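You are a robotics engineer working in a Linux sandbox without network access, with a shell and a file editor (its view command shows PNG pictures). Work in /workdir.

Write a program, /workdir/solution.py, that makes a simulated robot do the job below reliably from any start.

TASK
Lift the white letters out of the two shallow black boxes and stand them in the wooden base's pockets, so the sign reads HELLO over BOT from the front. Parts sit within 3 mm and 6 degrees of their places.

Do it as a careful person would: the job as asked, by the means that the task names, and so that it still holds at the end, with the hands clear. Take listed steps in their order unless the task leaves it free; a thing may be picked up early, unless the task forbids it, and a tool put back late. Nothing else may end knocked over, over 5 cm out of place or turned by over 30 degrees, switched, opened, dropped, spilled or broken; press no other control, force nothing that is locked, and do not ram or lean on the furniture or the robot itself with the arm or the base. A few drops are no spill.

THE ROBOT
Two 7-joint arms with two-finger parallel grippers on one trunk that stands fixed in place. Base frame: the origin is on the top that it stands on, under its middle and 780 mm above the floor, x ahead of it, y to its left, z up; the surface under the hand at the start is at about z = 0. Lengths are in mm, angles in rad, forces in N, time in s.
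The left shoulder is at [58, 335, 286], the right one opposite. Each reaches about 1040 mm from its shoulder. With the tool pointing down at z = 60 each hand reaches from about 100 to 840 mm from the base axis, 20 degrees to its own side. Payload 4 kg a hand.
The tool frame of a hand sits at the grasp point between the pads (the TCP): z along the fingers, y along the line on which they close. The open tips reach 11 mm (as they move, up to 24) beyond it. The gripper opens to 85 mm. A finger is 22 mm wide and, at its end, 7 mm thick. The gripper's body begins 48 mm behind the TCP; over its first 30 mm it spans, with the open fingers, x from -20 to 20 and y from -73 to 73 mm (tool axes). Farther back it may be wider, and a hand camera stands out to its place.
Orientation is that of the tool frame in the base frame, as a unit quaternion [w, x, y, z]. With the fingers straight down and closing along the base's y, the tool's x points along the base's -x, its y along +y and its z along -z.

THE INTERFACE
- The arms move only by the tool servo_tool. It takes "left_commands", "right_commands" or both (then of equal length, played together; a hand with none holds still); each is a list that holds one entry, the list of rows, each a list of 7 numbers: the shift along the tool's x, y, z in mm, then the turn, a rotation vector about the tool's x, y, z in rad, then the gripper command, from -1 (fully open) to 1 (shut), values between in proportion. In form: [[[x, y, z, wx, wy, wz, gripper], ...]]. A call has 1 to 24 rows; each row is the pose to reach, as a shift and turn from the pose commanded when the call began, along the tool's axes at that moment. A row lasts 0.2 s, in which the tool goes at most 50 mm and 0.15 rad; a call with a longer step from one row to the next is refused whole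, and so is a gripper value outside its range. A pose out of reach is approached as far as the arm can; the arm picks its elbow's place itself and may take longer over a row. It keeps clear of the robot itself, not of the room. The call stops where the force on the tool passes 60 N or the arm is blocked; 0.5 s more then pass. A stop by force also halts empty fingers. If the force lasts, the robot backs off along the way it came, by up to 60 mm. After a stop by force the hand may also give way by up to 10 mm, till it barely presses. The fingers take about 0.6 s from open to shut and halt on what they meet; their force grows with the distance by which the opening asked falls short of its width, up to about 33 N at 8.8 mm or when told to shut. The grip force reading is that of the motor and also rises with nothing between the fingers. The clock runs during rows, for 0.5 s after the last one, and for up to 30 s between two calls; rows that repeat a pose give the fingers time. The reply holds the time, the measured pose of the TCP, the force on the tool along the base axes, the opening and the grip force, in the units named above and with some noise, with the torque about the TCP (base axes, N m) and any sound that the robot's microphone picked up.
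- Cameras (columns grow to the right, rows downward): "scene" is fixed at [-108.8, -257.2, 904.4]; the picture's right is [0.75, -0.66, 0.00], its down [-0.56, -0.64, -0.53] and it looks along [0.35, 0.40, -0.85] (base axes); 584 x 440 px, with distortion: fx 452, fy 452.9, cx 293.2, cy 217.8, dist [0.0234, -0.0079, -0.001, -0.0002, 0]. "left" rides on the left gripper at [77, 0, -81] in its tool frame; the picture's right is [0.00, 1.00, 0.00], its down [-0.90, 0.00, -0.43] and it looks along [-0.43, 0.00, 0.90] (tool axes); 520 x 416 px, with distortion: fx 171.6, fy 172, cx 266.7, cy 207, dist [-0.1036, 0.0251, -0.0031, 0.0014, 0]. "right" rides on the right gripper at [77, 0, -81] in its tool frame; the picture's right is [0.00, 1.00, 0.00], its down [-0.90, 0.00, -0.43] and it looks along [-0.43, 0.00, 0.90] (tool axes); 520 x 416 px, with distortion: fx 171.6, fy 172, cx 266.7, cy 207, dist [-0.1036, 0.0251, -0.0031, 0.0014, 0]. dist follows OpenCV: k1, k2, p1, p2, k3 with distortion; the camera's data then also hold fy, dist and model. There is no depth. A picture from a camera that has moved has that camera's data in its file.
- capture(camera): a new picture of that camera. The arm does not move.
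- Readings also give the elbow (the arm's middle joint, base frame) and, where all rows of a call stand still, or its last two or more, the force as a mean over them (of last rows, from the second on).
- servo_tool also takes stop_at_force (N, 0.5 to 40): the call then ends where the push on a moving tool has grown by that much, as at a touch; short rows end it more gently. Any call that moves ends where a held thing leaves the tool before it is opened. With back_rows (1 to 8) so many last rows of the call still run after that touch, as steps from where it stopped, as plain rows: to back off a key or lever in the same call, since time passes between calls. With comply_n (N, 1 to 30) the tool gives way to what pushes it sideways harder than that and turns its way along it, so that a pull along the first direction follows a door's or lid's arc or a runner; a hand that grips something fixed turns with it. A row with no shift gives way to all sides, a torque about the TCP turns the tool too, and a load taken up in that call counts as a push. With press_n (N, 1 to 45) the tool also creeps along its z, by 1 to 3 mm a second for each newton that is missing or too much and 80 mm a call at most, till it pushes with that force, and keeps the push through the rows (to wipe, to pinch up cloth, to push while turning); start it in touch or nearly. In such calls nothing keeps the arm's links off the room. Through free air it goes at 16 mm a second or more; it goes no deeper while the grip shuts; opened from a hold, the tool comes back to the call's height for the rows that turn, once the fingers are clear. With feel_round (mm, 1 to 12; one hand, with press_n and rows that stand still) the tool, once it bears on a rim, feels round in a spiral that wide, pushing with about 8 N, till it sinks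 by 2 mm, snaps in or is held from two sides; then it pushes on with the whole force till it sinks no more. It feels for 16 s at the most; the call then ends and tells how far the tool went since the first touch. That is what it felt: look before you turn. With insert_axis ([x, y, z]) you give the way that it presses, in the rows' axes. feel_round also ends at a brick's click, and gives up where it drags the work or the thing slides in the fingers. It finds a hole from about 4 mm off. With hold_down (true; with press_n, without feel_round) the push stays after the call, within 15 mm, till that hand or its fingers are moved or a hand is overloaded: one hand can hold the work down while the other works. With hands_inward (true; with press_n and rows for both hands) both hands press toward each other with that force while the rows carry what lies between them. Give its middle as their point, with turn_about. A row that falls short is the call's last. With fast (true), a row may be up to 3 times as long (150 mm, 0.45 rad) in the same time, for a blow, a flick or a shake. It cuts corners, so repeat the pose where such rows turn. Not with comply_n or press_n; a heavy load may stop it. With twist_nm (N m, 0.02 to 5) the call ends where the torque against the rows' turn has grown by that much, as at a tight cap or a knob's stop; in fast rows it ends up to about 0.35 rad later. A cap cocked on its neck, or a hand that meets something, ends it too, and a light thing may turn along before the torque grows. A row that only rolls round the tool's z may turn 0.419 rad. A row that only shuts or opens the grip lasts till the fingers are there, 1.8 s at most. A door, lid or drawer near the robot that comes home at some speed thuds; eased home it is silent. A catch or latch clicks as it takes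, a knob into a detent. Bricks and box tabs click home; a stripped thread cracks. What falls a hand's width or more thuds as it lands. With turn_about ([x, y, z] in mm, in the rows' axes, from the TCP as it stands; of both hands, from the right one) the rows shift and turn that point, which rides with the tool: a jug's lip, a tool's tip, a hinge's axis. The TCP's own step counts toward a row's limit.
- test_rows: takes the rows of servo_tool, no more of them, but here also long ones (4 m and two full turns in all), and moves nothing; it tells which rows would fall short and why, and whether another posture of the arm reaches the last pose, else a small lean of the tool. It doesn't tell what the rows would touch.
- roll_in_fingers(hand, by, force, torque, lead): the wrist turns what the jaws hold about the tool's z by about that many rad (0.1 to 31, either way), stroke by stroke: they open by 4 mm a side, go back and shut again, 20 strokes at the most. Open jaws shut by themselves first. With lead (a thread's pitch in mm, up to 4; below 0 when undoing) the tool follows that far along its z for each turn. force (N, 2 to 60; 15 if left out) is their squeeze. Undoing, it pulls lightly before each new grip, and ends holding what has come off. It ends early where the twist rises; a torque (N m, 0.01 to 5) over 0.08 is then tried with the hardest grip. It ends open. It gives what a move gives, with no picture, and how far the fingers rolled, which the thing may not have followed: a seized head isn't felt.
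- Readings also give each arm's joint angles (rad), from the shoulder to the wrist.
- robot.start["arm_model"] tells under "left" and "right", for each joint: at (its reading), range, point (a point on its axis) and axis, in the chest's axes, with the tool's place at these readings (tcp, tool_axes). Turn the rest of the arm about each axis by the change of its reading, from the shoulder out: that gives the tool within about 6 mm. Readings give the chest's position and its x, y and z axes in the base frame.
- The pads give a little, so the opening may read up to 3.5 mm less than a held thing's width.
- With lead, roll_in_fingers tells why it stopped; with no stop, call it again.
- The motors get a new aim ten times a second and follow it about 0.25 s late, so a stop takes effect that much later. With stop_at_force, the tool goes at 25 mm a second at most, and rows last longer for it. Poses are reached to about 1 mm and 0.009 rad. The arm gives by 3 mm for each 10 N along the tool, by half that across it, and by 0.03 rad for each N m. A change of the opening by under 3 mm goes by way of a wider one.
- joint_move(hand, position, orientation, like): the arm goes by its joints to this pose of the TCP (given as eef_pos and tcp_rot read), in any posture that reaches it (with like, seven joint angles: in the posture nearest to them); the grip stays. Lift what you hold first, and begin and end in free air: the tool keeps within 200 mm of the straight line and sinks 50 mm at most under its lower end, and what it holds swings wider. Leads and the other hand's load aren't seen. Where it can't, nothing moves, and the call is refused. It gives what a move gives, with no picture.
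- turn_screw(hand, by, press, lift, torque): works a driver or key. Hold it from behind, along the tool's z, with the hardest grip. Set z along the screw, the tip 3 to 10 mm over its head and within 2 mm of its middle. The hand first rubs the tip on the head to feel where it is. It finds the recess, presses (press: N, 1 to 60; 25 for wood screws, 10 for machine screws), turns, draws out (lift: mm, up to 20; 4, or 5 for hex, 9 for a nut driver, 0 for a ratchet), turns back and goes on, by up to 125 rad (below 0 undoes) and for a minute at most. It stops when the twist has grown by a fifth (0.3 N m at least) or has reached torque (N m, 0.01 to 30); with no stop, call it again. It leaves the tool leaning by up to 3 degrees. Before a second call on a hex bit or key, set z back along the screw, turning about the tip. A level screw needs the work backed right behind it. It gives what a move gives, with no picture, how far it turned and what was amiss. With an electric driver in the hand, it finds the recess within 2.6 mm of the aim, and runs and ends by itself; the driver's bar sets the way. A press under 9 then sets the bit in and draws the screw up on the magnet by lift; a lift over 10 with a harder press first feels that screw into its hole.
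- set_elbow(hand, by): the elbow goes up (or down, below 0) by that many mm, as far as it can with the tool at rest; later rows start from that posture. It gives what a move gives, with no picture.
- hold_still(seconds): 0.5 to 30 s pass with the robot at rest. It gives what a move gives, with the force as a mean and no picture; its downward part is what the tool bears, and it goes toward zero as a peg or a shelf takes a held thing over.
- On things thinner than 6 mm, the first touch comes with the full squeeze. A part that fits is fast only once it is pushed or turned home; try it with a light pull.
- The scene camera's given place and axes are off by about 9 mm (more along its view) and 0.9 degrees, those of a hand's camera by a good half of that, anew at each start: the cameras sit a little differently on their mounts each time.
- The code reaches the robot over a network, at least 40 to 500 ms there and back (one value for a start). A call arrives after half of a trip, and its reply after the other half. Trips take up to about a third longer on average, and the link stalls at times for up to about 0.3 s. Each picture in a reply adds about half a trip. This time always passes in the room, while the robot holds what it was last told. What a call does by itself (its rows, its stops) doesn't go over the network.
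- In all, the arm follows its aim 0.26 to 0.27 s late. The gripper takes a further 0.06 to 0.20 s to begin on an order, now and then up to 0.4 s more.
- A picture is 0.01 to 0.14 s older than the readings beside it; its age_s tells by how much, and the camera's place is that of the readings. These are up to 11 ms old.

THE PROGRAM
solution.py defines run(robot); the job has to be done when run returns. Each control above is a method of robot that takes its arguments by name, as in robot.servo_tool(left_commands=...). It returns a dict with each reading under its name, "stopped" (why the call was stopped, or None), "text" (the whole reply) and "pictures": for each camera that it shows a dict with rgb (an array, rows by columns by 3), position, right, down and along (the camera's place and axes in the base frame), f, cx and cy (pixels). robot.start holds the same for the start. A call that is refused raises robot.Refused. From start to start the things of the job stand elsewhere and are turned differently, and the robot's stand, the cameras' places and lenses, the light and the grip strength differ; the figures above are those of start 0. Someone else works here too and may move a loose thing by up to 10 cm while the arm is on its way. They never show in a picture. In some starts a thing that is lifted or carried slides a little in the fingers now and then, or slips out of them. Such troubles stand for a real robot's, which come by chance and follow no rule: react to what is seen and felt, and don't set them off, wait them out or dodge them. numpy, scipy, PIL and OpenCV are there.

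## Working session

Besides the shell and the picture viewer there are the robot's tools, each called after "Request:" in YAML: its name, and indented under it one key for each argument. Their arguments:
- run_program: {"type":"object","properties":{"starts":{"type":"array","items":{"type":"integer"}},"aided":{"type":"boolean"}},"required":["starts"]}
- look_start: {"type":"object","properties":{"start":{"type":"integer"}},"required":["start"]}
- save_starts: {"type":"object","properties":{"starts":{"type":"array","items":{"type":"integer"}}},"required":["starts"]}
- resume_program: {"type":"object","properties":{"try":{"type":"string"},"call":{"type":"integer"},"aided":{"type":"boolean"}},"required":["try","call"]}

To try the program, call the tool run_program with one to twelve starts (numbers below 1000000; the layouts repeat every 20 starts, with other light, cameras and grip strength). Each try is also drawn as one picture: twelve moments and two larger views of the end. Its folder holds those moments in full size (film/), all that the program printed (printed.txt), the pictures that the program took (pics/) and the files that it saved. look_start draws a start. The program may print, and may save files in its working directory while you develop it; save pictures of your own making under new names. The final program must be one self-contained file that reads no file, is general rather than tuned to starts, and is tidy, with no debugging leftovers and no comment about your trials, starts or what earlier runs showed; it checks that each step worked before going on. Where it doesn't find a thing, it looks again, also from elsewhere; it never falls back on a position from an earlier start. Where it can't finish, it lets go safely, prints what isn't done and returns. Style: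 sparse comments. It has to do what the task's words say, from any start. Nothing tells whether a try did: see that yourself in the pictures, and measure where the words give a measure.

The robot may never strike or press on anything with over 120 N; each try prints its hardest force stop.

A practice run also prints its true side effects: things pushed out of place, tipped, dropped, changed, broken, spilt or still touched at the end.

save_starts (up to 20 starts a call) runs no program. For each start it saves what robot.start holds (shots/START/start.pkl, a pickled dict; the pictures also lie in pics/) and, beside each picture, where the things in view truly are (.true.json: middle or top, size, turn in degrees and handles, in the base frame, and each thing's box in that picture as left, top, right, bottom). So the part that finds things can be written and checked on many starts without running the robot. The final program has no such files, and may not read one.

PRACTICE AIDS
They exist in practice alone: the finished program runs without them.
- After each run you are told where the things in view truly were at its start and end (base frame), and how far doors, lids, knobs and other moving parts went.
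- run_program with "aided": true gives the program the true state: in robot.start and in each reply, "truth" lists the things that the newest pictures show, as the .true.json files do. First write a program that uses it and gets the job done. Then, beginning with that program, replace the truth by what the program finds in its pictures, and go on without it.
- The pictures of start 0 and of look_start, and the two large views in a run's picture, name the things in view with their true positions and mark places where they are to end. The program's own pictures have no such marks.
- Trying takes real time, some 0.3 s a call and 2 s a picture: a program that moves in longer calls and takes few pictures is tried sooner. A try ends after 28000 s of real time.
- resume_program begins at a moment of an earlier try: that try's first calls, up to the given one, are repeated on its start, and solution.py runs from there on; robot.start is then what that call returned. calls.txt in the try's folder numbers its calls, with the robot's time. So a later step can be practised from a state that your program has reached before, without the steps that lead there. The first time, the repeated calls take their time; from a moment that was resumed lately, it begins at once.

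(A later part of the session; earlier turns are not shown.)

```bash
cd /workdir && sed -n 1010,1500p solution.py
```

```text
                if move := self.best_move(letter, self.seat_goals(letter) + self.staging_goals(letter, box))[0]:
                    return move
        return None

    def next_move(self):
        """Letters that lie on or at the base come first, before others hem them in."""
        loose = self.loose_letters()
        strays = [letter for letter in loose if self.base.distance(letter.place * [1, 1, 0]) < 60]
        return (self.plain_move(strays) or self.staged_move(strays) or self.plain_move(loose)
                or self.staged_move([letter for letter in loose if letter not in strays]))

    def route(self, arm, start, end, points):
        """Poses from start to end that keep the wrist within reach and the hand out of the forbidden zones."""
        def detour(pose, radius, rise, upright):
            offset = pose[:3, 3] - arm.shoulder
            offset[:2] = unit(offset[:2]) * np.clip(np.linalg.norm(offset[:2]), radius, radius + 250)
            rotation = pointing_down(heading(pose[:3, 1]) + 90) if upright else pose[:3, :3]
            return frame(rotation, arm.shoulder + offset + UP * rise)

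        def faults(stops):
            return sum(arm.posture(pose) is None or self.room(apply(pose, points)).min() < 0
                       for pose in arm.path(stops))

        routes = [[start, end]] + [[start, detour(start, *way), detour(end, *way), end]
                                   for way in itertools.product((270, 350, 450), (0, 90), (False, True))]
        return routes[0] if not faults(routes[0]) else min(routes, key=faults)


# ---------------------------------------------------------------- the job

class Job:
    def __init__(self, robot):
        self.arms = [Arm(robot, "left"), Arm(robot, "right")]
        self.scene = None
        self.missing = [kind for kind, _ in SEATS]
        self.fallen = set()
        self.doubts, self.unsearched = [], []
        self.held = self.hold = self.width = None
        self.surveyed = self.base_nudged = False
        self.looks = self.inspections = self.impasses = 0
        self.outlooks = itertools.cycle([(260, 230, 340, 0), (300, 180, 400, -35), (240, 280, 380, 35)])

    # ------------------------------------------------ getting about

    def bulk(self, arm):
        """Points on the hand and on what it holds, in the tool's frame."""
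        hand = hand_points(arm.opening)
        return np.r_[hand, apply(self.hold, self.held.shape.corners)] if self.held else hand

    def aloft(self, arm, pose):
        return self.scene.raised(pose, self.bulk(arm), 40 if self.held else 22)

    def travel(self, arm, goal):
        step = 30 if self.held else 38
        arm.move(*self.scene.route(arm, self.aloft(arm, arm.pose), self.aloft(arm, goal), self.bulk(arm)), step=step)
        arm.straighten()
        if apart(arm.pose, goal)[0] > 5:
            arm.move(goal, step=step)

    def park(self, arm):
        if not arm.parked:
            way = arm.parking_way()
            self.travel(arm, way[0])
            arm.opening = OPEN
            arm.move(*way[1:])
            arm.parked = True

    def use(self, arm):
        for other in self.arms:
            if other is not arm:
                self.park(other)
        arm.unpark()

    def nearest_arm(self, place):
        return min(self.arms, key=lambda arm: span(place, arm.shoulder) + 200 * arm.parked)

    def look(self, arm, target, side, distance, height, lean):
        """A view of the target from about this side, as a list that is empty where the arm can't get there."""
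        for turn, farther, tilt in itertools.product((0, 25, -25), (0, 40, -30), (0, 15, -15)):
            rotation = pointing_down(side + turn, lean + tilt)
            eye = np.r_[target[:2], height] + rz(side + turn) @ (distance + farther, 0, 0)
            tool = self.scene.raised(frame(rotation, eye - rotation @ CAMERA_IN_TOOL), hand_points(OPEN), 22)
            if arm.posture(tool) is not None and self.scene.room(apply(tool, hand_points(OPEN))).min() > 0:
                self.use(arm)
                arm.opening = OPEN
                self.travel(arm, tool)
                return [arm.view()]
        return []

    def look_round(self, arm, place, turn=0):
        outward = heading(place - arm.shoulder) + turn
        return [view for side in (80, 0, -80)
                for view in self.look(arm, place, outward + arm.side * side, 110, 262, -10)]

    def look_at_base(self, arm):
        return [view for side in (0, -90, -150)
                for view in self.look(arm, self.scene.base.place, arm.side * side, 50, 262, 0)]

    # ------------------------------------------------ finding things

    def overview(self):
        """Finds the base from high above, each time from another place, and gives the views."""
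        x, y, z, turn = next(self.outlooks)
        for arm in self.arms:
            arm.unpark()
            arm.move(at_height(arm.pose, max(380, arm.pose[2, 3])))
            arm.mount = np.zeros(6)
        views = [arm.view() for arm in self.arms
                 if arm.swing(frame(pointing_down(arm.side * turn), (x, arm.side * y, z)))]
        base = find_base(views) if views else None
        if not base or base.match < 0.2:
            raise Trouble("the wooden base was not found")
        self.scene = Scene(base, self.arms)
        return views

    def survey(self):
        high_views = self.overview()
        scene, base = self.scene, self.scene.base
        spots = [find_box(high_views, spot).place for spot in box_spots(high_views, base)]
        base_views, box_views = [], []
        for arm in self.arms[::-1]:
            box_views += [(spot, self.look_round(arm, spot)) for spot in spots if (spot - base.place)[1] * arm.side > 0]
            base_views += self.look_at_base(arm)
        if not base_views or calibrate(base, base_views).match < 0.35:
            raise Trouble("the base's pockets could not be made out")
        scene.into_backdrop = inverse(base.pose)
        for spot, views in box_views:
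            if views:
                self.note_box(views, spot)
                self.find_letters(views, spot, thorough=False)
        self.unsearched = self.hiding_places(base.place)
        self.surveyed = True

    def note_box(self, views, spot):
        box = find_box(views, spot)
        if box.match > 0.35:
            self.scene.boxes = [other for other in self.scene.boxes if span(other.place, box.place) > 170] + [box]

    def note_base(self, arm):
        """Follows the base, and the letters seated in it, where it has been moved."""
        base, views = self.scene.base, self.look_at_base(arm)
        self.base_nudged = False
        if views:
            poses = [base.pose @ frame(rz(yaw)) for yaw in range(-44, 45, 2)]
            fit = best_fit(BASE, [base.pose] + sweep(BASE, poses, grid(110, 4), views, 3, 3), views, FIXED_HEIGHT,
                           self.scene.letters, reaches=(6, 4, 3, 2, 2))
            if fit.match > 0.3 and not close(fit.pose, base.pose, 1.2, 0.4):
                for letter in self.scene.letters:
                    if letter.seat is not None:
                        letter.pose = fit.pose @ inverse(base.pose) @ letter.pose
                base.pose = fit.pose

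    def explain(self, fit, views, others):
        """Takes the letter as seated, or as resting on a floor, where it is close to that."""
        scene, shape = self.scene, fit.shape
        taken = [other.seat for other in others]
        for seat, (kind, _) in enumerate(SEATS):
            for pose in scene.seat_poses(seat) if kind == fit.kind and seat not in taken else ():
                if close(pose, fit.pose, 10, 20):
                    near, seated = fit_at_seat(kind, pose, views, others)
                    if seated and near.match > fit.match - 0.08:
                        near.pose, near.seat = shifted(pose, (near.place - pose[:3, 3]) * [1, 1, 0]), seat
                        return near
                    return max(near, fit, key=lambda thing: thing.score)
        rest = max((rest @ turn for rest in shape.rests for turn in shape.symmetries),
                   key=lambda rotation: rotation[2] @ fit.pose[2, :3])
        level = rot(np.cross(fit.pose[:3, :3] @ rest[2], UP)) @ fit.pose[:3, :3]
        for z in scene.floors(fit.place):
            pose = shape.resting(level, np.r_[fit.place[:2], z])
            if close(pose, fit.pose, 3.5, 4.5):
                return refine(Thing(shape, pose, fit.kind), views, RESTING, others)
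        return fit

    def find_letters(self, views, centre, thorough):
        """Fits the missing letters to the white things round this place."""
        scene = self.scene

        def upright(kind, spot):
            return fit_resting(kind, np.eye(3), np.r_[spot[:2], BOX_FLOOR], views, scene.others())

        def resting(kind, spot):
            fits = [fit_resting(kind, rest, np.r_[spot[:2], z], views, scene.others())
                    for rest in LETTERS[kind].rests for z in scene.floors(spot)]
            bonus = 5 if kind in self.fallen else 50
            return max(fits, key=lambda fit: fit.score + bonus * (fit.pose[2, 2] > 0.99))

        def leaning(kind, spot):
            return fit_leaning(kind, spot, views, scene.others())

        # Each stage: the search, the whiteness worth trying, the most fits to make and the match to ask for.
        stages = [(resting, 0.3, 42, 0.62), (leaning, 0.65, 4, 0.5)] if thorough else [(upright, 0.3, 42, 0.5)]
        fits = []
        for search, whiteness, most, match in stages:
            heights = range(15, 125, 12) if thorough else [BOX_FLOOR + HIGH - 4]
            points, white = white_spots(views, centre, 125, heights, scene.others())
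            spots = peaks(points, white * (scene.room(points) > 0), whiteness, 42, min(7, len(self.missing) + 2))
            kinds = sorted(set(self.missing), key=lambda kind: (kind not in self.fallen, kind))
            fits += [search(kind, spot) for spot, kind in list(itertools.product(spots, kinds))[:most]]
            for fit in sorted(fits, key=lambda fit: -fit.score):
                if thorough and fit.kind in self.missing:
                    fit = self.explain(refine(fit, views, FREE, scene.others()), views, scene.others())
                if fit.kind in self.missing and fit.match > match and fit.seen > 150 and scene.admits(fit):
                    self.missing.remove(fit.kind)
                    scene.letters.append(fit)

    def recheck(self, letter, views):
        """Brings a known letter up to date, or notes it as missing."""
        others = self.scene.others(letter)
        fit = self.explain(refine(letter, views, FREE if len(views) > 1 else NEARBY, others), views, others)
        if fit.seen < 100:
            return
        if fit.match > 0.45:
            letter.pose, letter.seat = fit.pose, fit.seat
        else:
            self.forget(letter)

    def forget(self, letter):
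        self.scene.letters.remove(letter)
        self.missing.append(letter.kind)

    def review(self, place):
        """Looks round a place, each time from other sides, and brings what is known of it up to date."""
        scene = self.scene
        arm, at_base = self.nearest_arm(place), scene.base.distance(place * [1, 1, 0]) < 40
        if at_base:
            self.note_base(arm)
        self.looks += 1
        views = self.look_round(arm, place, (-30, 0, 30)[self.looks % 3])
        if not views:
            return
        if not at_base and all(span(box.place, place) > 200 or rate(box, views, scene.letters).match < 0.3
                               for box in scene.boxes):
            self.note_box(views, place)
        for letter in [letter for letter in scene.letters if span(letter.place, place) < 150]:
            self.recheck(letter, views)
        self.find_letters(views, place, thorough=True)

    def hiding_places(self, near):
        places = [apply(self.scene.base.pose, (x, y, 0)) for y in (0, -150) for x in (-100, 100, -280, 280, -440, 440)]
        return 2 * ([box.place for box in self.scene.boxes] + sorted(places, key=lambda place: span(place, near)))

    # ------------------------------------------------ handling letters

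    def confirm(self, letter, view):
        if view.pose[2, 3] < BASE_TOP or rate(letter, [view], self.scene.others(letter)).seen < 60:
            return
        starts = [letter.pose] + sweep(letter.shape, [letter.pose], grid(30, 2), [view], 1.5, 1)
        fit = best_fit(letter.shape, starts, [view], RESTING, self.scene.others(letter), letter.kind)
        if fit.match < 0.45 or not close(fit.pose, letter.pose, 7, 10):
            raise Trouble(f"the {letter.kind} is not where it was seen")
        letter.pose = fit.pose

    def confirm_neighbours(self, letter, view):
        for other in self.scene.letters:
            if other is not letter and span(other.place, letter.place) < 150:
                fit = refine(other, [view], RESTING, self.scene.others(other))
                if fit.seen > 120 and fit.match < 0.3:
                    raise Trouble(f"the {other.kind} beside the {letter.kind} is not where it was seen")

    def pick(self, move):
        arm, letter, scene = move.arm, move.letter, self.scene
        self.use(arm)
        arm.opening = move.width + APPROACH_GAP
        self.travel(arm, scene.hover(letter.pose @ move.grasp, arm.opening))
        view = arm.view()
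        self.confirm(letter, view)
        self.confirm_neighbours(letter, view)
        tool = letter.pose @ move.grasp
        arm.creep(scene.hover(tool, arm.opening), tool)
        if apart(arm.pose, tool)[0] > 5:
            raise Trouble(f"the fingers met something on the way to the {letter.kind}")
        self.confirm(letter, arm.view())
        arm.grip(SHUT)
        if abs(arm.width - move.width) > 5:
            raise Trouble(f"the fingers did not close on the {letter.kind}")

        # The pads centre and square the letter; only what lies in their plane remains of the error.
        error = inverse(arm.pose) @ letter.pose @ move.grasp
        self.hold = frame(rot(turn_of(error[:3, :3]) * [0, 1, 0]), error[:3, 3] * [1, 0, 1]) @ inverse(move.grasp)
        self.held, self.width = letter, move.width
        scene.letters.remove(letter)

    def track(self, arm, tolerance=2.5):
        """Checks that the letter is still held, and follows it where it has slid."""
        letter = self.held
        if abs(arm.width - self.width) > 6:
            raise Trouble(f"the {letter.kind} slipped out")
        view = arm.view()
        letter.pose = arm.pose @ self.hold
        fit = fit_in_hand(letter, view, self.scene.others())
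        if fit.match > 0.4 and max(apart(fit.pose, letter.pose)) > tolerance:
            letter.pose, self.hold = fit.pose, inverse(arm.pose) @ fit.pose
        return view

    def holding_at(self, pose, rise):
        return shifted(pose, UP * rise) @ inverse(self.hold)

    def height_over(self, arm, pose):
        return (arm.pose @ self.hold)[2, 3] - pose[2, 3]

    def insert(self, arm, pose):
        for attempt in range(4):
            arm.creep(self.holding_at(pose, self.height_over(arm, pose)), self.holding_at(pose, POCKET_DEPTH + 5))
            if not arm.stopped:
                arm.creep(self.holding_at(pose, POCKET_DEPTH + 3), self.holding_at(pose, -6))
            if 3 < self.height_over(arm, pose) < POCKET_DEPTH + 4:
                arm.press_down()
            if attempt and 5 < self.height_over(arm, pose) < POCKET_DEPTH + 4:
                arm.press_down(feel_round=4)
                self.base_nudged = True
            self.track(arm, 1 if attempt or self.height_over(arm, pose) > 3 else 2.5)
            if self.height_over(arm, pose) < 3.5 and close(self.held.pose, pose, 8, 7):
                return
            arm.move(shifted(arm.pose, UP * 22), step=10)
            self.track(arm, 1)
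        raise Trouble(f"the {self.held.kind} did not go into its pocket")

    def lower(self, arm, pose):
        arm.creep(self.holding_at(pose, 60), self.holding_at(pose, -6))
        self.track(arm)
        if self.height_over(arm, pose) > 8:
            self.scene.failed_grasps.append(self.holding_at(pose, 0))
            raise Trouble(f"the {self.held.kind} did not come down to the box's floor")

    def let_go(self, arm):
        letter = self.held
        letter.pose = arm.pose @ self.hold
        arm.grip(self.width + RELEASE_GAP)
        self.held = None
        self.scene.letters.append(letter)
        arm.move(self.scene.hover(arm.pose, arm.opening), step=15)
        return letter

    def put_strain(self, arm, pose):
        return self.scene.strain(arm, self.holding_at(pose, 0), self.width, RELEASE_GAP, self.held, pose)

    def check_hold(self, move):
        view = self.track(move.arm)
        if not close(inverse(self.hold), move.grasp, 12, 7) and self.put_strain(move.arm, move.goal.pose) == np.inf:
            raise Trouble(f"the {self.held.kind} has slid too far in the fingers")
        return view

    def put(self, move):
        arm, goal, scene = move.arm, move.goal, self.scene
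        self.travel(arm, self.holding_at(goal.pose, 38 if goal.seat is not None else 70))
        view = self.check_hold(move)
        if goal.seat is None:
            self.lower(arm, goal.pose)
        else:
            if refine(scene.base, [view], NEARBY, scene.letters + [self.held], (3, 2)).match < 0.25:
                raise Trouble("the base is not where it was seen")
            self.insert(arm, goal.pose)
        letter = self.let_go(arm)
        letter.pose, letter.seat = goal.pose, goal.seat
        self.recheck(letter, [arm.view()])
        if letter not in scene.letters or letter.seat != goal.seat:
            raise Trouble(f"the {letter.kind} does not stand as it should")

    def carry_out(self, move):
        arm, start, carried = move.arm, move.letter.pose, False
        try:
            self.pick(move)
            arm.move(self.aloft(arm, arm.pose), step=25)
            self.check_hold(move)
            carried = True
            self.put(move)
            if self.base_nudged:
                self.note_base(arm)
        except Trouble as trouble:
            print("Retrying:", trouble)
            self.scene.failed_grasps.append((move.goal.pose if carried else start) @ move.grasp)
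            self.doubts.insert(0, (arm.pose if carried else start)[:3, 3])
            self.free_hand(arm)

    def lower_into_box(self, arm):
        letter, scene = self.held, self.scene
        rests = [rest @ turn for rest in letter.shape.steady_rests for turn in letter.shape.symmetries]
        goals = [goal for box in scene.boxes for goal in scene.box_goals(letter, box, rests)]
        costs = [goal.cost + lean_costs(inverse(self.hold)[None], goal.pose)[0] + self.put_strain(arm, goal.pose)
                 + 0.5 * slant(-goal.pose[:3, 2]) for goal in goals]
        if min(costs, default=np.inf) == np.inf:
            raise Trouble("no box has room")
        pose = goals[np.argmin(costs)].pose
        self.travel(arm, self.holding_at(pose, 70))
        self.lower(arm, pose)

    def lower_on_the_spot(self, arm):
        lowest = apply(arm.pose @ self.hold, self.held.shape.corners)[:, 2].min()
        arm.creep(shifted(arm.pose, -UP * (lowest + 5)))

    def free_hand(self, arm):
        """Leaves the hand empty and above everything."""
        for lower in (self.lower_into_box, self.lower_into_box, self.lower_on_the_spot):
            if self.held:
                arm.grip(SHUT)
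                if arm.width < self.width - 8 and arm.width < 10:
                    self.missing.append(self.held.kind)
                    self.fallen.add(self.held.kind)
                    self.held = None
                    self.doubts.insert(0, arm.pose[:3, 3])
                else:
                    with contextlib.suppress(Trouble):
                        lower(arm)
                        self.doubts.append((arm.pose @ self.hold)[:3, 3])
                        self.let_go(arm)
        if self.held:
            self.let_go(arm)
        if arm.opening == SHUT and arm.width > 10:
            arm.grip(min(OPEN, arm.width + APPROACH_GAP))
        if not arm.parked:
            arm.move(self.scene.hover(arm.pose, arm.opening), step=15)

    # ------------------------------------------------ the whole

    def inspect(self):
        """Looks at the sign from the front and from behind. True where every letter is seated."""
        scene = self.scene
        arm, front = self.nearest_arm(scene.base.place), heading(-scene.base.pose[:3, 1])
        spots = [apply(scene.base.pose, (x, 0, 0)) for x in (-110, 0, 110)]
        views = [view for spot in spots for view in self.look(arm, spot, front, 120, 235, -15)]
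        views += [view for spot in spots[::-1] for view in self.look(arm, spot, front + 180, 118, 245, 0)]
        for letter in list(scene.letters) if views else ():
            self.recheck(letter, views)
            if letter not in scene.letters:
                self.doubts.append(letter.place)
        seated = [letter for letter in scene.letters if letter.seat is not None]
        offsets = [apply(inverse(scene.seat_poses(letter.seat)[0]), letter.place)[0] for letter in seated]
        for letter, offset in zip(seated, offsets):
            if abs(offset - np.median(offsets)) > (1.8 if self.inspections < 3 else 2.6):
                letter.seat = None
        self.inspections += 1
        return not scene.empty_seats()

    def advance(self):
        """Does the next thing. False where there is nothing more that can be done."""
        if not self.surveyed:
            self.survey()
        elif self.doubts:
            place = self.doubts[0]
            self.review(place)
            self.doubts = [other for other in self.doubts if span(other, place) > 50]
        elif self.missing and self.unsearched:
            self.review(self.unsearched.pop(0))
        elif move := self.scene.next_move():
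            all_found = not self.missing
            self.carry_out(move)
            if all_found:
                self.unsearched = self.hiding_places(move.arm.pose[:3, 3])
        elif self.scene.loose_letters() and self.impasses < 2:
            self.impasses += 1
            self.unsearched = self.hiding_places(self.scene.base.place)
            for letter in self.scene.loose_letters():
                self.forget(letter)
                self.doubts.append(letter.place)
        else:
            return not self.scene.empty_seats() and self.inspections < 7 and not self.inspect()
        return True

    def work(self):
        setbacks = 0
        for _ in range(80):
            try:
                if not self.advance():
                    return
            except Trouble as trouble:
                setbacks += 1
                if setbacks > 5:
                    raise
                print("Retrying:", trouble)
                self.withdraw()

    def withdraw(self):
        for arm in self.arms if self.scene else ():
            with contextlib.suppress(Trouble):
                if not arm.parked:
                    self.free_hand(arm)
                    self.park(arm)


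def run(robot):
    job = Job(robot)
    try:
        job.work()
    except Trouble as trouble:
        print("Stopped:", trouble)
    job.withdraw()
    empty = job.scene.empty_seats() if job.scene else range(len(SEATS))
    if empty:
        print("Not done:", ", ".join(f"the {SEATS[seat][0]} of {'HELLO' if seat < 5 else 'BOT'}" for seat in empty))
    else:
        print("The sign reads HELLO over BOT.")
```

```bash
cd /workdir && cp solution.py solution_v16.py && rm -rf src_v16 && cp -r src src_v16 && md5sum solution.py
```

```text
7322f4aacacca3745d075a19e0fabcb8  solution.py
```

Request:
run_program:
  starts: [700,701,702,703,704,705,706,707,708,709]

```text
start 700: the program ran to its end; ended at 524 s after 236 calls; force stops 0; side effects: none; picture: runs/016_start700/film.png
truly, at the start (base frame, mm): letter h middle [282.0, -226.0, 66.0], turned 164.0 degrees; letter e middle [193.0, 532.0, 66.0], turned -80.0 degrees; letter l middle [208.0, -139.0, 66.0], turned -106.0 degrees; letter l middle [295.0, 436.0, 66.0], turned 6.0 degrees; letter o middle [214.0, 428.0, 66.0], turned -82.0 degrees; letter b middle [187.0, -222.0, 66.0], turned -103.0 degrees; letter o middle [287.0, -159.0, 66.0], turned -16.0 degrees; letter t middle [288.0, 521.0, 66.0], turned -88.0 degrees; sign leaflet middle [500.0, 335.0, 133.0], turned -90.0 degrees; letter a middle [590.0, -214.0, 72.0], turned -11.0 degrees; letter w middle [609.0, -284.0, 72.0], turned -101.0 degrees; stepped sign base middle [265.0, 130.0, 39.0], turned -90.0 degrees; letter r middle [591.0, -154.0, 72.0], turned -101.0 degrees; letter m middle [511.0, 62.0, 30.0], turned -98.0 degrees; capital letter s middle [642.0, -168.0, 72.0], turned -105.0 degrees; small letter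 s middle [653.0, -230.0, 64.0], turned -14.0 degrees
truly, at the end (base frame, mm): letter h middle [306.0, 269.0, 100.0], turned -90.0 degrees; letter e middle [306.0, 198.0, 100.0], turned -90.0 degrees; letter l middle [306.0, 131.0, 100.0], turned -90.0 degrees; letter l middle [306.0, 61.0, 100.0], turned -90.0 degrees; letter o middle [223.0, 130.0, 46.0], turned 90.0 degrees; letter b middle [223.0, 199.0, 46.0], turned -90.0 degrees; letter o middle [306.0, -7.0, 100.0], turned 90.0 degrees; letter t middle [223.0, 61.0, 46.0], turned 90.0 degrees; shallow letter box middle [251.0, 475.0, 33.0], turned -85.0 degrees
The sign reads HELLO over BOT.

start 701: the program ran to its end; ended at 650 s after 238 calls; force stops 0; side effects: none; picture: runs/016_start701/film.png
truly, at the start (base frame, mm): letter h middle [355.0, -345.0, 66.0], turned -105.0 degrees; letter e middle [201.0, 396.0, 66.0], turned 90.0 degrees; letter l middle [303.0, -239.0, 66.0], turned -109.0 degrees; letter l middle [282.0, 309.0, 66.0], turned 1.0 degrees; letter o middle [200.0, 310.0, 66.0], turned -87.0 degrees; letter b middle [282.0, -308.0, 66.0], turned 174.0 degrees; letter o middle [381.0, -263.0, 66.0], turned -19.0 degrees; letter t middle [270.0, 411.0, 66.0], turned -121.0 degrees; sign leaflet middle [550.0, 235.0, 133.0], turned -90.0 degrees; letter m middle [561.0, -38.0, 30.0], turned -98.0 degrees; shallow letter box middle [329.0, -292.0, 33.0], turned -107.0 degrees; stepped sign base middle [315.0, 30.0, 39.0], turned -90.0 degrees; letter r middle [641.0, -254.0, 72.0], turned -101.0 degrees; letter a middle [640.0, -314.0, 72.0], turned -11.0 degrees; letter w middle [659.0, -384.0, 72.0], turned -101.0 degrees; capital letter s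 middle [692.0, -268.0, 72.0], turned -105.0 degrees
truly, at the end (base frame, mm): letter h middle [356.0, 169.0, 100.0], turned -90.0 degrees; letter e middle [356.0, 98.0, 100.0], turned -90.0 degrees; letter l middle [356.0, -40.0, 100.0], turned -90.0 degrees; letter l middle [356.0, 30.0, 100.0], turned -90.0 degrees; letter o middle [355.0, -107.0, 100.0], turned 90.0 degrees; letter b middle [272.0, 100.0, 46.0], turned -90.0 degrees; letter o middle [273.0, 30.0, 46.0], turned 90.0 degrees; letter t middle [273.0, -40.0, 46.0], turned -90.0 degrees; shallow letter box middle [241.0, 353.0, 33.0], turned -90.0 degrees
Retrying: the L beside the T is not where it was seen
The sign reads HELLO over BOT.

start 702: the program ran to its end; ended at 619 s after 226 calls; force stops 0; side effects: none; picture: runs/016_start702/film.png
truly, at the start (base frame, mm): letter h middle [336.0, -222.0, 66.0], turned -78.0 degrees; letter e middle [283.0, 485.0, 66.0], turned 87.0 degrees; letter l middle [249.0, -156.0, 66.0], turned -62.0 degrees; letter l middle [360.0, 395.0, 66.0], turned -2.0 degrees; letter o middle [278.0, 399.0, 66.0], turned -90.0 degrees; letter b middle [255.0, -237.0, 66.0], turned -79.0 degrees; letter o middle [321.0, -138.0, 66.0], turned 8.0 degrees; letter t middle [379.0, 457.0, 66.0], turned 25.0 degrees; stepped sign base middle [315.0, 130.0, 39.0], turned -90.0 degrees; sign leaflet middle [550.0, 335.0, 133.0], turned -90.0 degrees; letter r middle [641.0, -154.0, 72.0], turned -101.0 degrees; letter m middle [561.0, 62.0, 30.0], turned -98.0 degrees; letter a middle [640.0, -214.0, 72.0], turned -11.0 degrees; shallow letter box middle [288.0, -188.0, 33.0], turned -80.0 degrees; capital letter s middle [692.0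, -168.0, 72.0], turned -105.0 degrees; letter w middle [659.0, -284.0, 72.0], turned -101.0 degrees
truly, at the end (base frame, mm): letter h middle [356.0, 267.0, 100.0], turned -90.0 degrees; letter e middle [357.0, 198.0, 100.0], turned -90.0 degrees; letter l middle [355.0, 61.0, 100.0], turned -90.0 degrees; letter l middle [355.0, 130.0, 100.0], turned -90.0 degrees; letter o middle [273.0, 130.0, 46.0], turned 90.0 degrees; letter b middle [273.0, 200.0, 46.0], turned -90.0 degrees; letter o middle [356.0, -6.0, 100.0], turned 89.0 degrees; letter t middle [273.0, 60.0, 46.0], turned -90.0 degrees; shallow letter box middle [321.0, 440.0, 33.0], turned -93.0 degrees
The sign reads HELLO over BOT.

start 703: the program ran to its end; ended at 576 s after 251 calls; force stops 0; side effects: none; picture: runs/016_start703/film.png
truly, at the start (base frame, mm): letter h middle [306.0, -326.0, 66.0], turned -157.0 degrees; letter e middle [243.0, 437.0, 66.0], turned 119.0 degrees; letter l middle [257.0, -214.0, 66.0], turned -116.0 degrees; letter l middle [356.0, 401.0, 66.0], turned 30.0 degrees; letter o middle [284.0, 361.0, 66.0], turned -58.0 degrees; letter b middle [222.0, -293.0, 66.0], turned -113.0 degrees; letter o middle [332.0, -248.0, 66.0], turned -26.0 degrees; letter t middle [323.0, 480.0, 66.0], turned 175.0 degrees; letter m middle [561.0, 12.0, 30.0], turned -98.0 degrees; sign leaflet middle [550.0, 285.0, 133.0], turned -90.0 degrees; stepped sign base middle [315.0, 80.0, 39.0], turned -90.0 degrees; shallow letter box middle [277.0, -270.0, 33.0], turned -114.0 degrees; letter r middle [641.0, -204.0, 72.0], turned -101.0 degrees; letter a middle [640.0, -264.0, 72.0], turned -11.0 degrees; capital letter s middle [692.0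, -218.0, 72.0], turned -105.0 degrees; letter w middle [659.0, -334.0, 72.0], turned -101.0 degrees
truly, at the end (base frame, mm): letter h middle [356.0, 217.0, 100.0], turned -90.0 degrees; letter e middle [356.0, 148.0, 100.0], turned -90.0 degrees; letter l middle [356.0, 12.0, 100.0], turned -90.0 degrees; letter l middle [357.0, 79.0, 100.0], turned -90.0 degrees; letter o middle [272.0, 81.0, 46.0], turned -91.0 degrees; letter b middle [273.0, 148.0, 46.0], turned -90.0 degrees; letter o middle [356.0, -59.0, 100.0], turned 90.0 degrees; letter t middle [273.0, 11.0, 46.0], turned 90.0 degrees; shallow letter box middle [299.0, 419.0, 33.0], turned -61.0 degrees
The sign reads HELLO over BOT.

start 704: the program ran to its end; ended at 489 s after 216 calls; force stops 0; side effects: none; picture: runs/016_start704/film.png
truly, at the start (base frame, mm): letter h middle [321.0, -427.0, 66.0], turned -87.0 degrees; letter e middle [229.0, 260.0, 66.0], turned 84.0 degrees; letter l middle [238.0, -342.0, 66.0], turned -91.0 degrees; letter l middle [315.0, 198.0, 66.0], turned -116.0 degrees; letter o middle [248.0, 190.0, 66.0], turned -83.0 degrees; letter b middle [236.0, -412.0, 66.0], turned 102.0 degrees; letter o middle [303.0, -334.0, 66.0], turned 20.0 degrees; letter t middle [324.0, 281.0, 66.0], turned -89.0 degrees; stepped sign base middle [315.0, -70.0, 39.0], turned -90.0 degrees; letter m middle [561.0, -138.0, 30.0], turned -98.0 degrees; sign leaflet middle [550.0, 135.0, 133.0], turned -90.0 degrees; shallow letter box middle [279.0, -384.0, 33.0], turned -89.0 degrees; letter a middle [640.0, -414.0, 72.0], turned -11.0 degrees; letter w middle [659.0, -484.0, 72.0], turned -101.0 degrees; letter r middle [641.0, -354.0,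 72.0], turned -101.0 degrees; capital letter s middle [692.0, -368.0, 72.0], turned -105.0 degrees
truly, at the end (base frame, mm): letter h middle [357.0, 68.0, 100.0], turned 90.0 degrees; letter e middle [357.0, -2.0, 100.0], turned -90.0 degrees; letter l middle [356.0, -70.0, 100.0], turned -91.0 degrees; letter l middle [356.0, -139.0, 100.0], turned -91.0 degrees; letter o middle [273.0, -69.0, 46.0], turned -90.0 degrees; letter b middle [273.0, -1.0, 46.0], turned -90.0 degrees; letter o middle [356.0, -209.0, 100.0], turned 90.0 degrees; letter t middle [273.0, -139.0, 46.0], turned -90.0 degrees; shallow letter box middle [279.0, -384.0, 33.0], turned -89.0 degrees
The sign reads HELLO over BOT.

start 705: the program ran to its end; ended at 555 s after 221 calls; force stops 0; side effects: none; picture: runs/016_start705/film.png
truly, at the start (base frame, mm): letter h middle [346.0, -403.0, 66.0], turned -81.0 degrees; letter e middle [265.0, 362.0, 66.0], turned 68.0 degrees; letter l middle [308.0, -300.0, 66.0], turned -112.0 degrees; letter l middle [308.0, 251.0, 66.0], turned -21.0 degrees; letter o middle [222.0, 273.0, 66.0], turned -43.0 degrees; letter b middle [279.0, -381.0, 66.0], turned -109.0 degrees; letter o middle [376.0, -310.0, 66.0], turned -155.0 degrees; letter t middle [341.0, 331.0, 66.0], turned -115.0 degrees; letter w middle [659.0, -434.0, 72.0], turned -101.0 degrees; stepped sign base middle [315.0, -20.0, 39.0], turned -90.0 degrees; letter m middle [561.0, -88.0, 30.0], turned -98.0 degrees; sign leaflet middle [550.0, 185.0, 133.0], turned -90.0 degrees; letter a middle [640.0, -364.0, 72.0], turned -11.0 degrees; shallow letter box middle [332.0, -354.0, 33.0], turned -110.0 degrees; small letter s middle [703.0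, -380.0, 64.0], turned -14.0 degrees; letter r middle [641.0, -304.0, 72.0], turned -101.0 degrees
truly, at the end (base frame, mm): letter h middle [357.0, 117.0, 100.0], turned 90.0 degrees; letter e middle [357.0, 49.0, 100.0], turned -90.0 degrees; letter l middle [356.0, -20.0, 100.0], turned -90.0 degrees; letter l middle [356.0, -89.0, 100.0], turned -90.0 degrees; letter o middle [271.0, -19.0, 46.0], turned -90.0 degrees; letter b middle [273.0, 48.0, 46.0], turned -90.0 degrees; letter o middle [355.0, -159.0, 100.0], turned -90.0 degrees; letter t middle [272.0, -90.0, 46.0], turned 90.0 degrees
The sign reads HELLO over BOT.

start 706: the program ran to its end; ended at 806 s after 352 calls; force stops 0; side effects: none; picture: runs/016_start706/film.png
truly, at the start (base frame, mm): letter h middle [302.0, -326.0, 66.0], turned -116.0 degrees; letter e middle [255.0, 470.0, 66.0], turned 82.0 degrees; letter l middle [269.0, -212.0, 66.0], turned -120.0 degrees; letter l middle [325.0, 374.0, 66.0], turned -7.0 degrees; letter o middle [243.0, 385.0, 66.0], turned -95.0 degrees; letter b middle [246.0, -289.0, 66.0], turned 160.0 degrees; letter o middle [341.0, -250.0, 66.0], turned -30.0 degrees; letter t middle [336.0, 459.0, 66.0], turned -101.0 degrees; letter a middle [640.0, -264.0, 72.0], turned -11.0 degrees; letter w middle [659.0, -334.0, 72.0], turned -101.0 degrees; letter r middle [641.0, -204.0, 72.0], turned -101.0 degrees; shallow letter box middle [285.0, -269.0, 33.0], turned -118.0 degrees; capital letter s middle [692.0, -218.0, 72.0], turned -105.0 degrees; small letter s middle [703.0, -280.0, 64.0], turned -14.0 degrees; letter box middle [666.0, -283.0, 47.0], turned -102.0 degrees; stepped sign base middle [315.0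, 80.0, 39.0], turned -90.0 degrees
truly, at the end (base frame, mm): letter h middle [355.0, 217.0, 100.0], turned -90.0 degrees; letter e middle [356.0, 148.0, 100.0], turned -90.0 degrees; letter l middle [356.0, 80.0, 100.0], turned -89.0 degrees; letter l middle [356.0, 10.0, 100.0], turned -90.0 degrees; letter o middle [273.0, 80.0, 46.0], turned 90.0 degrees; letter b middle [273.0, 148.0, 46.0], turned -90.0 degrees; letter o middle [356.0, -59.0, 100.0], turned 90.0 degrees; letter t middle [272.0, 10.0, 46.0], turned 90.0 degrees; shallow letter box middle [290.0, 422.0, 33.0], turned -98.0 degrees
Retrying: the O does not stand as it should
The sign reads HELLO over BOT.

start 707: the program ran to its end; ended at 620 s after 245 calls; force stops 0; side effects: none; picture: runs/016_start707/film.png
truly, at the start (base frame, mm): letter h middle [369.0, -230.0, 66.0], turned 9.0 degrees; letter e middle [244.0, 507.0, 66.0], turned 114.0 degrees; letter l middle [284.0, -162.0, 66.0], turned -78.0 degrees; letter l middle [354.0, 462.0, 66.0], turned 25.0 degrees; letter o middle [279.0, 428.0, 66.0], turned -63.0 degrees; letter b middle [305.0, -245.0, 66.0], turned -75.0 degrees; letter o middle [363.0, -142.0, 66.0], turned 12.0 degrees; letter t middle [319.0, 540.0, 66.0], turned -69.0 degrees; shallow letter box middle [334.0, -194.0, 33.0], turned -76.0 degrees; letter r middle [641.0, -154.0, 72.0], turned -101.0 degrees; letter a middle [640.0, -214.0, 72.0], turned -11.0 degrees; stepped sign base middle [315.0, 130.0, 39.0], turned -90.0 degrees; letter w middle [659.0, -284.0, 72.0], turned -101.0 degrees; capital letter s middle [692.0, -168.0, 72.0], turned -105.0 degrees; letter box middle [666.0, -233.0, 47.0], turned -102.0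 degrees; small letter s middle [703.0, -230.0, 64.0], turned -14.0 degrees
truly, at the end (base frame, mm): letter h middle [357.0, 267.0, 100.0], turned 90.0 degrees; letter e middle [357.0, 198.0, 100.0], turned -90.0 degrees; letter l middle [355.0, 61.0, 100.0], turned -90.0 degrees; letter l middle [357.0, 130.0, 100.0], turned -90.0 degrees; letter o middle [272.0, 129.0, 46.0], turned 90.0 degrees; letter b middle [273.0, 200.0, 46.0], turned -90.0 degrees; letter o middle [355.0, -8.0, 100.0], turned 90.0 degrees; letter t middle [273.0, 61.0, 46.0], turned 90.0 degrees; shallow letter box middle [299.0, 484.0, 33.0], turned -66.0 degrees
Retrying: the E is not where it was seen
The sign reads HELLO over BOT.

start 708: the program ran to its end; ended at 511 s after 228 calls; force stops 0; side effects: none; picture: runs/016_start708/film.png
truly, at the start (base frame, mm): letter h middle [344.0, -386.0, 66.0], turned -155.0 degrees; letter e middle [275.0, 349.0, 66.0], turned -53.0 degrees; letter l middle [261.0, -294.0, 66.0], turned 82.0 degrees; letter l middle [374.0, 278.0, 66.0], turned 3.0 degrees; letter o middle [292.0, 275.0, 66.0], turned -85.0 degrees; letter b middle [275.0, -395.0, 66.0], turned -91.0 degrees; letter o middle [360.0, -312.0, 66.0], turned -4.0 degrees; letter t middle [371.0, 364.0, 66.0], turned -91.0 degrees; sign leaflet middle [550.0, 185.0, 133.0], turned -90.0 degrees; shallow letter box middle [317.0, -354.0, 33.0], turned -92.0 degrees; stepped sign base middle [315.0, -20.0, 39.0], turned -90.0 degrees; letter m middle [561.0, -88.0, 30.0], turned -98.0 degrees; letter a middle [640.0, -364.0, 72.0], turned -11.0 degrees; letter w middle [659.0, -434.0, 72.0], turned -101.0 degrees; letter r middle [641.0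, -304.0, 72.0], turned -101.0 degrees; capital letter s middle [692.0, -318.0, 72.0], turned -105.0 degrees
truly, at the end (base frame, mm): letter h middle [355.0, 119.0, 100.0], turned -90.0 degrees; letter e middle [355.0, 49.0, 100.0], turned -90.0 degrees; letter l middle [355.0, -19.0, 100.0], turned -90.0 degrees; letter l middle [356.0, -90.0, 100.0], turned -89.0 degrees; letter o middle [272.0, -21.0, 46.0], turned -90.0 degrees; letter b middle [272.0, 49.0, 46.0], turned -90.0 degrees; letter o middle [357.0, -158.0, 100.0], turned 90.0 degrees; letter t middle [273.0, -90.0, 46.0], turned -90.0 degrees
Retrying: the wooden base was not found
Retrying: the wooden base was not found
The sign reads HELLO over BOT.

start 709: the program ran to its end; ended at 523 s after 226 calls; force stops 0; side effects: none; picture: runs/016_start709/film.png
truly, at the start (base frame, mm): letter h middle [362.0, -289.0, 66.0], turned -99.0 degrees; letter e middle [210.0, 425.0, 66.0], turned 98.0 degrees; letter l middle [298.0, -190.0, 66.0], turned -103.0 degrees; letter l middle [304.0, 352.0, 66.0], turned 9.0 degrees; letter o middle [222.0, 340.0, 66.0], turned -79.0 degrees; letter b middle [282.0, -274.0, 66.0], turned -100.0 degrees; letter o middle [378.0, -205.0, 66.0], turned -13.0 degrees; letter t middle [283.0, 422.0, 66.0], turned 25.0 degrees; letter a middle [640.0, -264.0, 72.0], turned -11.0 degrees; shallow letter box middle [330.0, -240.0, 33.0], turned -101.0 degrees; letter w middle [659.0, -334.0, 72.0], turned -101.0 degrees; sign leaflet middle [550.0, 285.0, 133.0], turned -90.0 degrees; letter r middle [641.0, -204.0, 72.0], turned -101.0 degrees; stepped sign base middle [315.0, 80.0, 39.0], turned -90.0 degrees; capital letter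 s middle [692.0, -218.0, 72.0], turned -105.0 degrees; small letter s middle [703.0, -280.0, 64.0], turned -14.0 degrees
truly, at the end (base frame, mm): letter h middle [356.0, 219.0, 100.0], turned -91.0 degrees; letter e middle [355.0, 149.0, 100.0], turned -90.0 degrees; letter l middle [355.0, 11.0, 100.0], turned -90.0 degrees; letter l middle [355.0, 79.0, 100.0], turned -90.0 degrees; letter o middle [356.0, -57.0, 100.0], turned -92.0 degrees; letter b middle [272.0, 149.0, 46.0], turned -90.0 degrees; letter o middle [271.0, 80.0, 46.0], turned 90.0 degrees; letter t middle [272.0, 11.0, 46.0], turned -90.0 degrees; shallow letter box middle [257.0, 389.0, 33.0], turned -82.0 degrees
Retrying: the O is not where it was seen
The sign reads HELLO over BOT.
```

```bash
cd /workdir && ls runs/016_start708 runs/016_start708/pics | head -40; head -20 runs/016_start708/calls.txt | cut -c1-200; cat endpics.py; ls *.py
```

```text
runs/016_start708:
calls.txt
film
film.png
pics
printed.txt
solution.py

runs/016_start708/pics:
000_left.json
000_left.png
000_right.json
000_right.png
000_scene.json
000_scene.png
005_left.json
005_left.png
008_right.json
008_right.png
013_left.json
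013_left.png
016_right.json
016_right.png
021_left.json
021_left.png
024_right.json
024_right.png
030_right.json
030_right.png
033_right.json
033_right.png
035_right.json
035_right.png
038_right.json
038_right.png
043_right.json
043_right.png
045_right.json
045_right.png
054_left.json
1 1.0 s servo_tool
2 2.0 s servo_tool
3 11.2 s joint_move
4 11.3 s capture
5 18.7 s joint_move
6 18.8 s capture
7 24.6 s servo_tool
8 25.9 s servo_tool
9 28.2 s joint_move
10 28.2 s capture
11 30.6 s joint_move
12 30.7 s capture
13 36.7 s servo_tool
14 37.7 s servo_tool
15 41.3 s joint_move
16 41.4 s capture
17 45.1 s joint_move
18 45.2 s capture
19 55.0 s servo_tool
20 60.0 s servo_tool
import sys,glob,cv2,numpy as np
rows=[]
for run in sys.argv[1:]:
    P=sorted(glob.glob(run+'/pics/*.png'),key=lambda p:int(p.split('/')[-1].split('_')[0]))[-6:-3]
    ims=[cv2.resize(cv2.imread(p)[40:300,70:460],(480,320),interpolation=cv2.INTER_CUBIC)[::-1,::-1] if False else cv2.resize(cv2.imread(p)[40:300,70:460],(480,320),interpolation=cv2.INTER_CUBIC) for p in P]
    im=np.hstack(ims).copy(); cv2.putText(im,run[-3:],(4,22),0,.8,(0,255,255),2); rows.append(im)
cv2.imwrite('endpics.png',np.vstack(rows))
b1.py
c1.py
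c2.py
calbase.py
cam.py
d1.py
d2.py
dev_aided.py
dev_drop.py
dev_fail.py
dev_flip.py
dev_ins.py
dev_log.py
dev_views.py
e1.py
e2.py
e3.py
e4.py
e5.py
ed.py
endpics.py
ev.py
explore1.py
explore2.py
faces.py
fin.py
g1.py
h1.py
i1.py
ins.py
kin.py
lib.py
mem.py
mont.py
o1.py
o2.py
o3.py
old_d_arm.py
p1.py
p2.py
p3.py
p4.py
r1.py
r2.py
s1.py
s10.py
s11.py
s12.py
s2.py
s3.py
s4.py
s5.py
s6.py
s7.py
s8.py
s9.py
solution.py
solution_v14.py
solution_v16.py
sw.py
sw2.py
t.py
t1.py
t2.py
t3.py
t4.py
t5.py
t6.py
t7.py
t8.py
t9.py
tt.py
```

View /workdir/runs/016_start708/film.png

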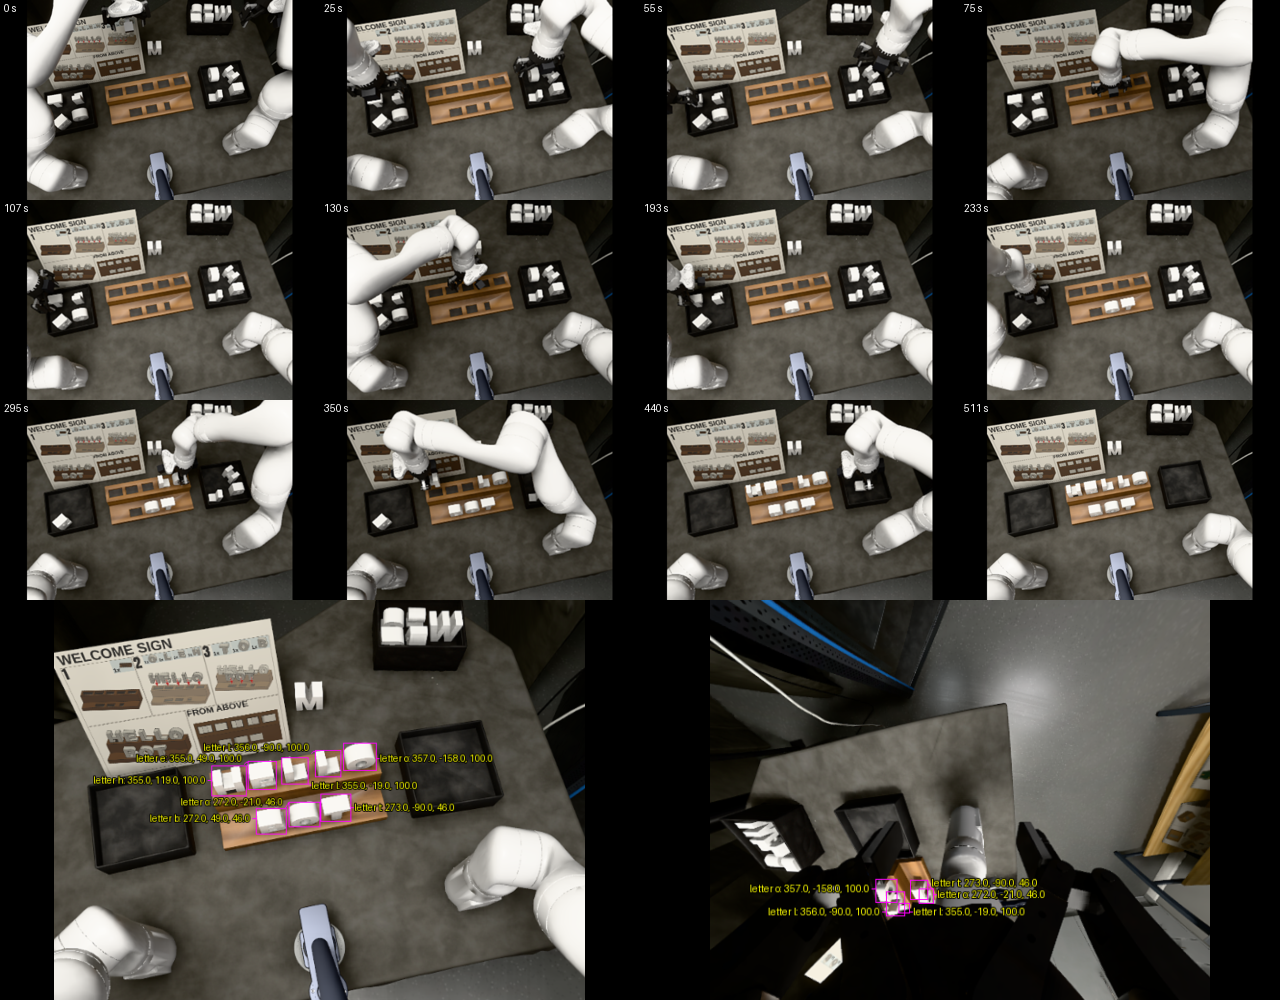

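```bash
cd /workdir && cat s9.py | head -50; cat runs/016_start708/pics/005_left.json; python - <<'E'
import cv2,numpy as np
P='runs/016_start708/pics/'
a=[cv2.imread(P+n+'.png') for n in ['005_left','008_right','013_left','016_right','021_left','024_right']]
cv2.imwrite('ov708.png',np.vstack([np.hstack(a[0::2]),np.hstack(a[1::2])]))
E
```

```text
# replay the survey's letter search on all logged runs
from lib import *
import os,sys
for run in sorted(glob.glob('runs/01[0123]_*'))[int(sys.argv[1])::int(sys.argv[2])]:
    if not os.path.exists(run+'/log.pkl'): continue
    L,arms=views_of(run[5:]); first=[l for l in L if l.get('letters')][0]
    S=[l for l in L if l['n']<first['n'] and 'look_round' in l['tag']]
    j=Job.__new__(Job); j.missing=[k for k,_ in SEATS]; j.fallen=set(); ra=layout(10).arms
    j.scene=Scene(Thing(BASE,first['base']),ra); j.scene.boxes=[Thing(BOX,b) for b in first['boxes']]
    for hand in ('right','left'):
        V=[mkview(l,arms) for l in S if l['hand']==hand]
        if not V: continue
        box=min(j.scene.boxes,key=lambda b:span(b.place,V[0].tool[:3,3])); j.find_letters(V,box.place,False)
    T=tletters({'truth':list({(t['name'],tuple(t['centre'])):t for l in S for t in l['truth'] or []}.values())})
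    bad=[(l.kind,l.place.round()) for l in j.scene.letters if T and not any(t.kind==l.kind and span(t.place,l.place)<4 for t in T)]
    print(run[5:],len(S),'missing',j.missing,'bad',bad,'min match %.2f'%min(l.match for l in j.scene.letters),flush=True)
{"position": [336.0, 229.9, 421.6], "right": [-0.0007, -1.0, -0.0026], "down": [-0.904, -0.0005, 0.4276], "along": [-0.4276, 0.0027, -0.904], "f": 171.6, "cx": 266.7, "cy": 207.0, "fy": 172.0, "dist": [-0.1036, 0.0251, -0.0031, 0.0014, 0], "model": "radial", "age_s": 0.042}
```

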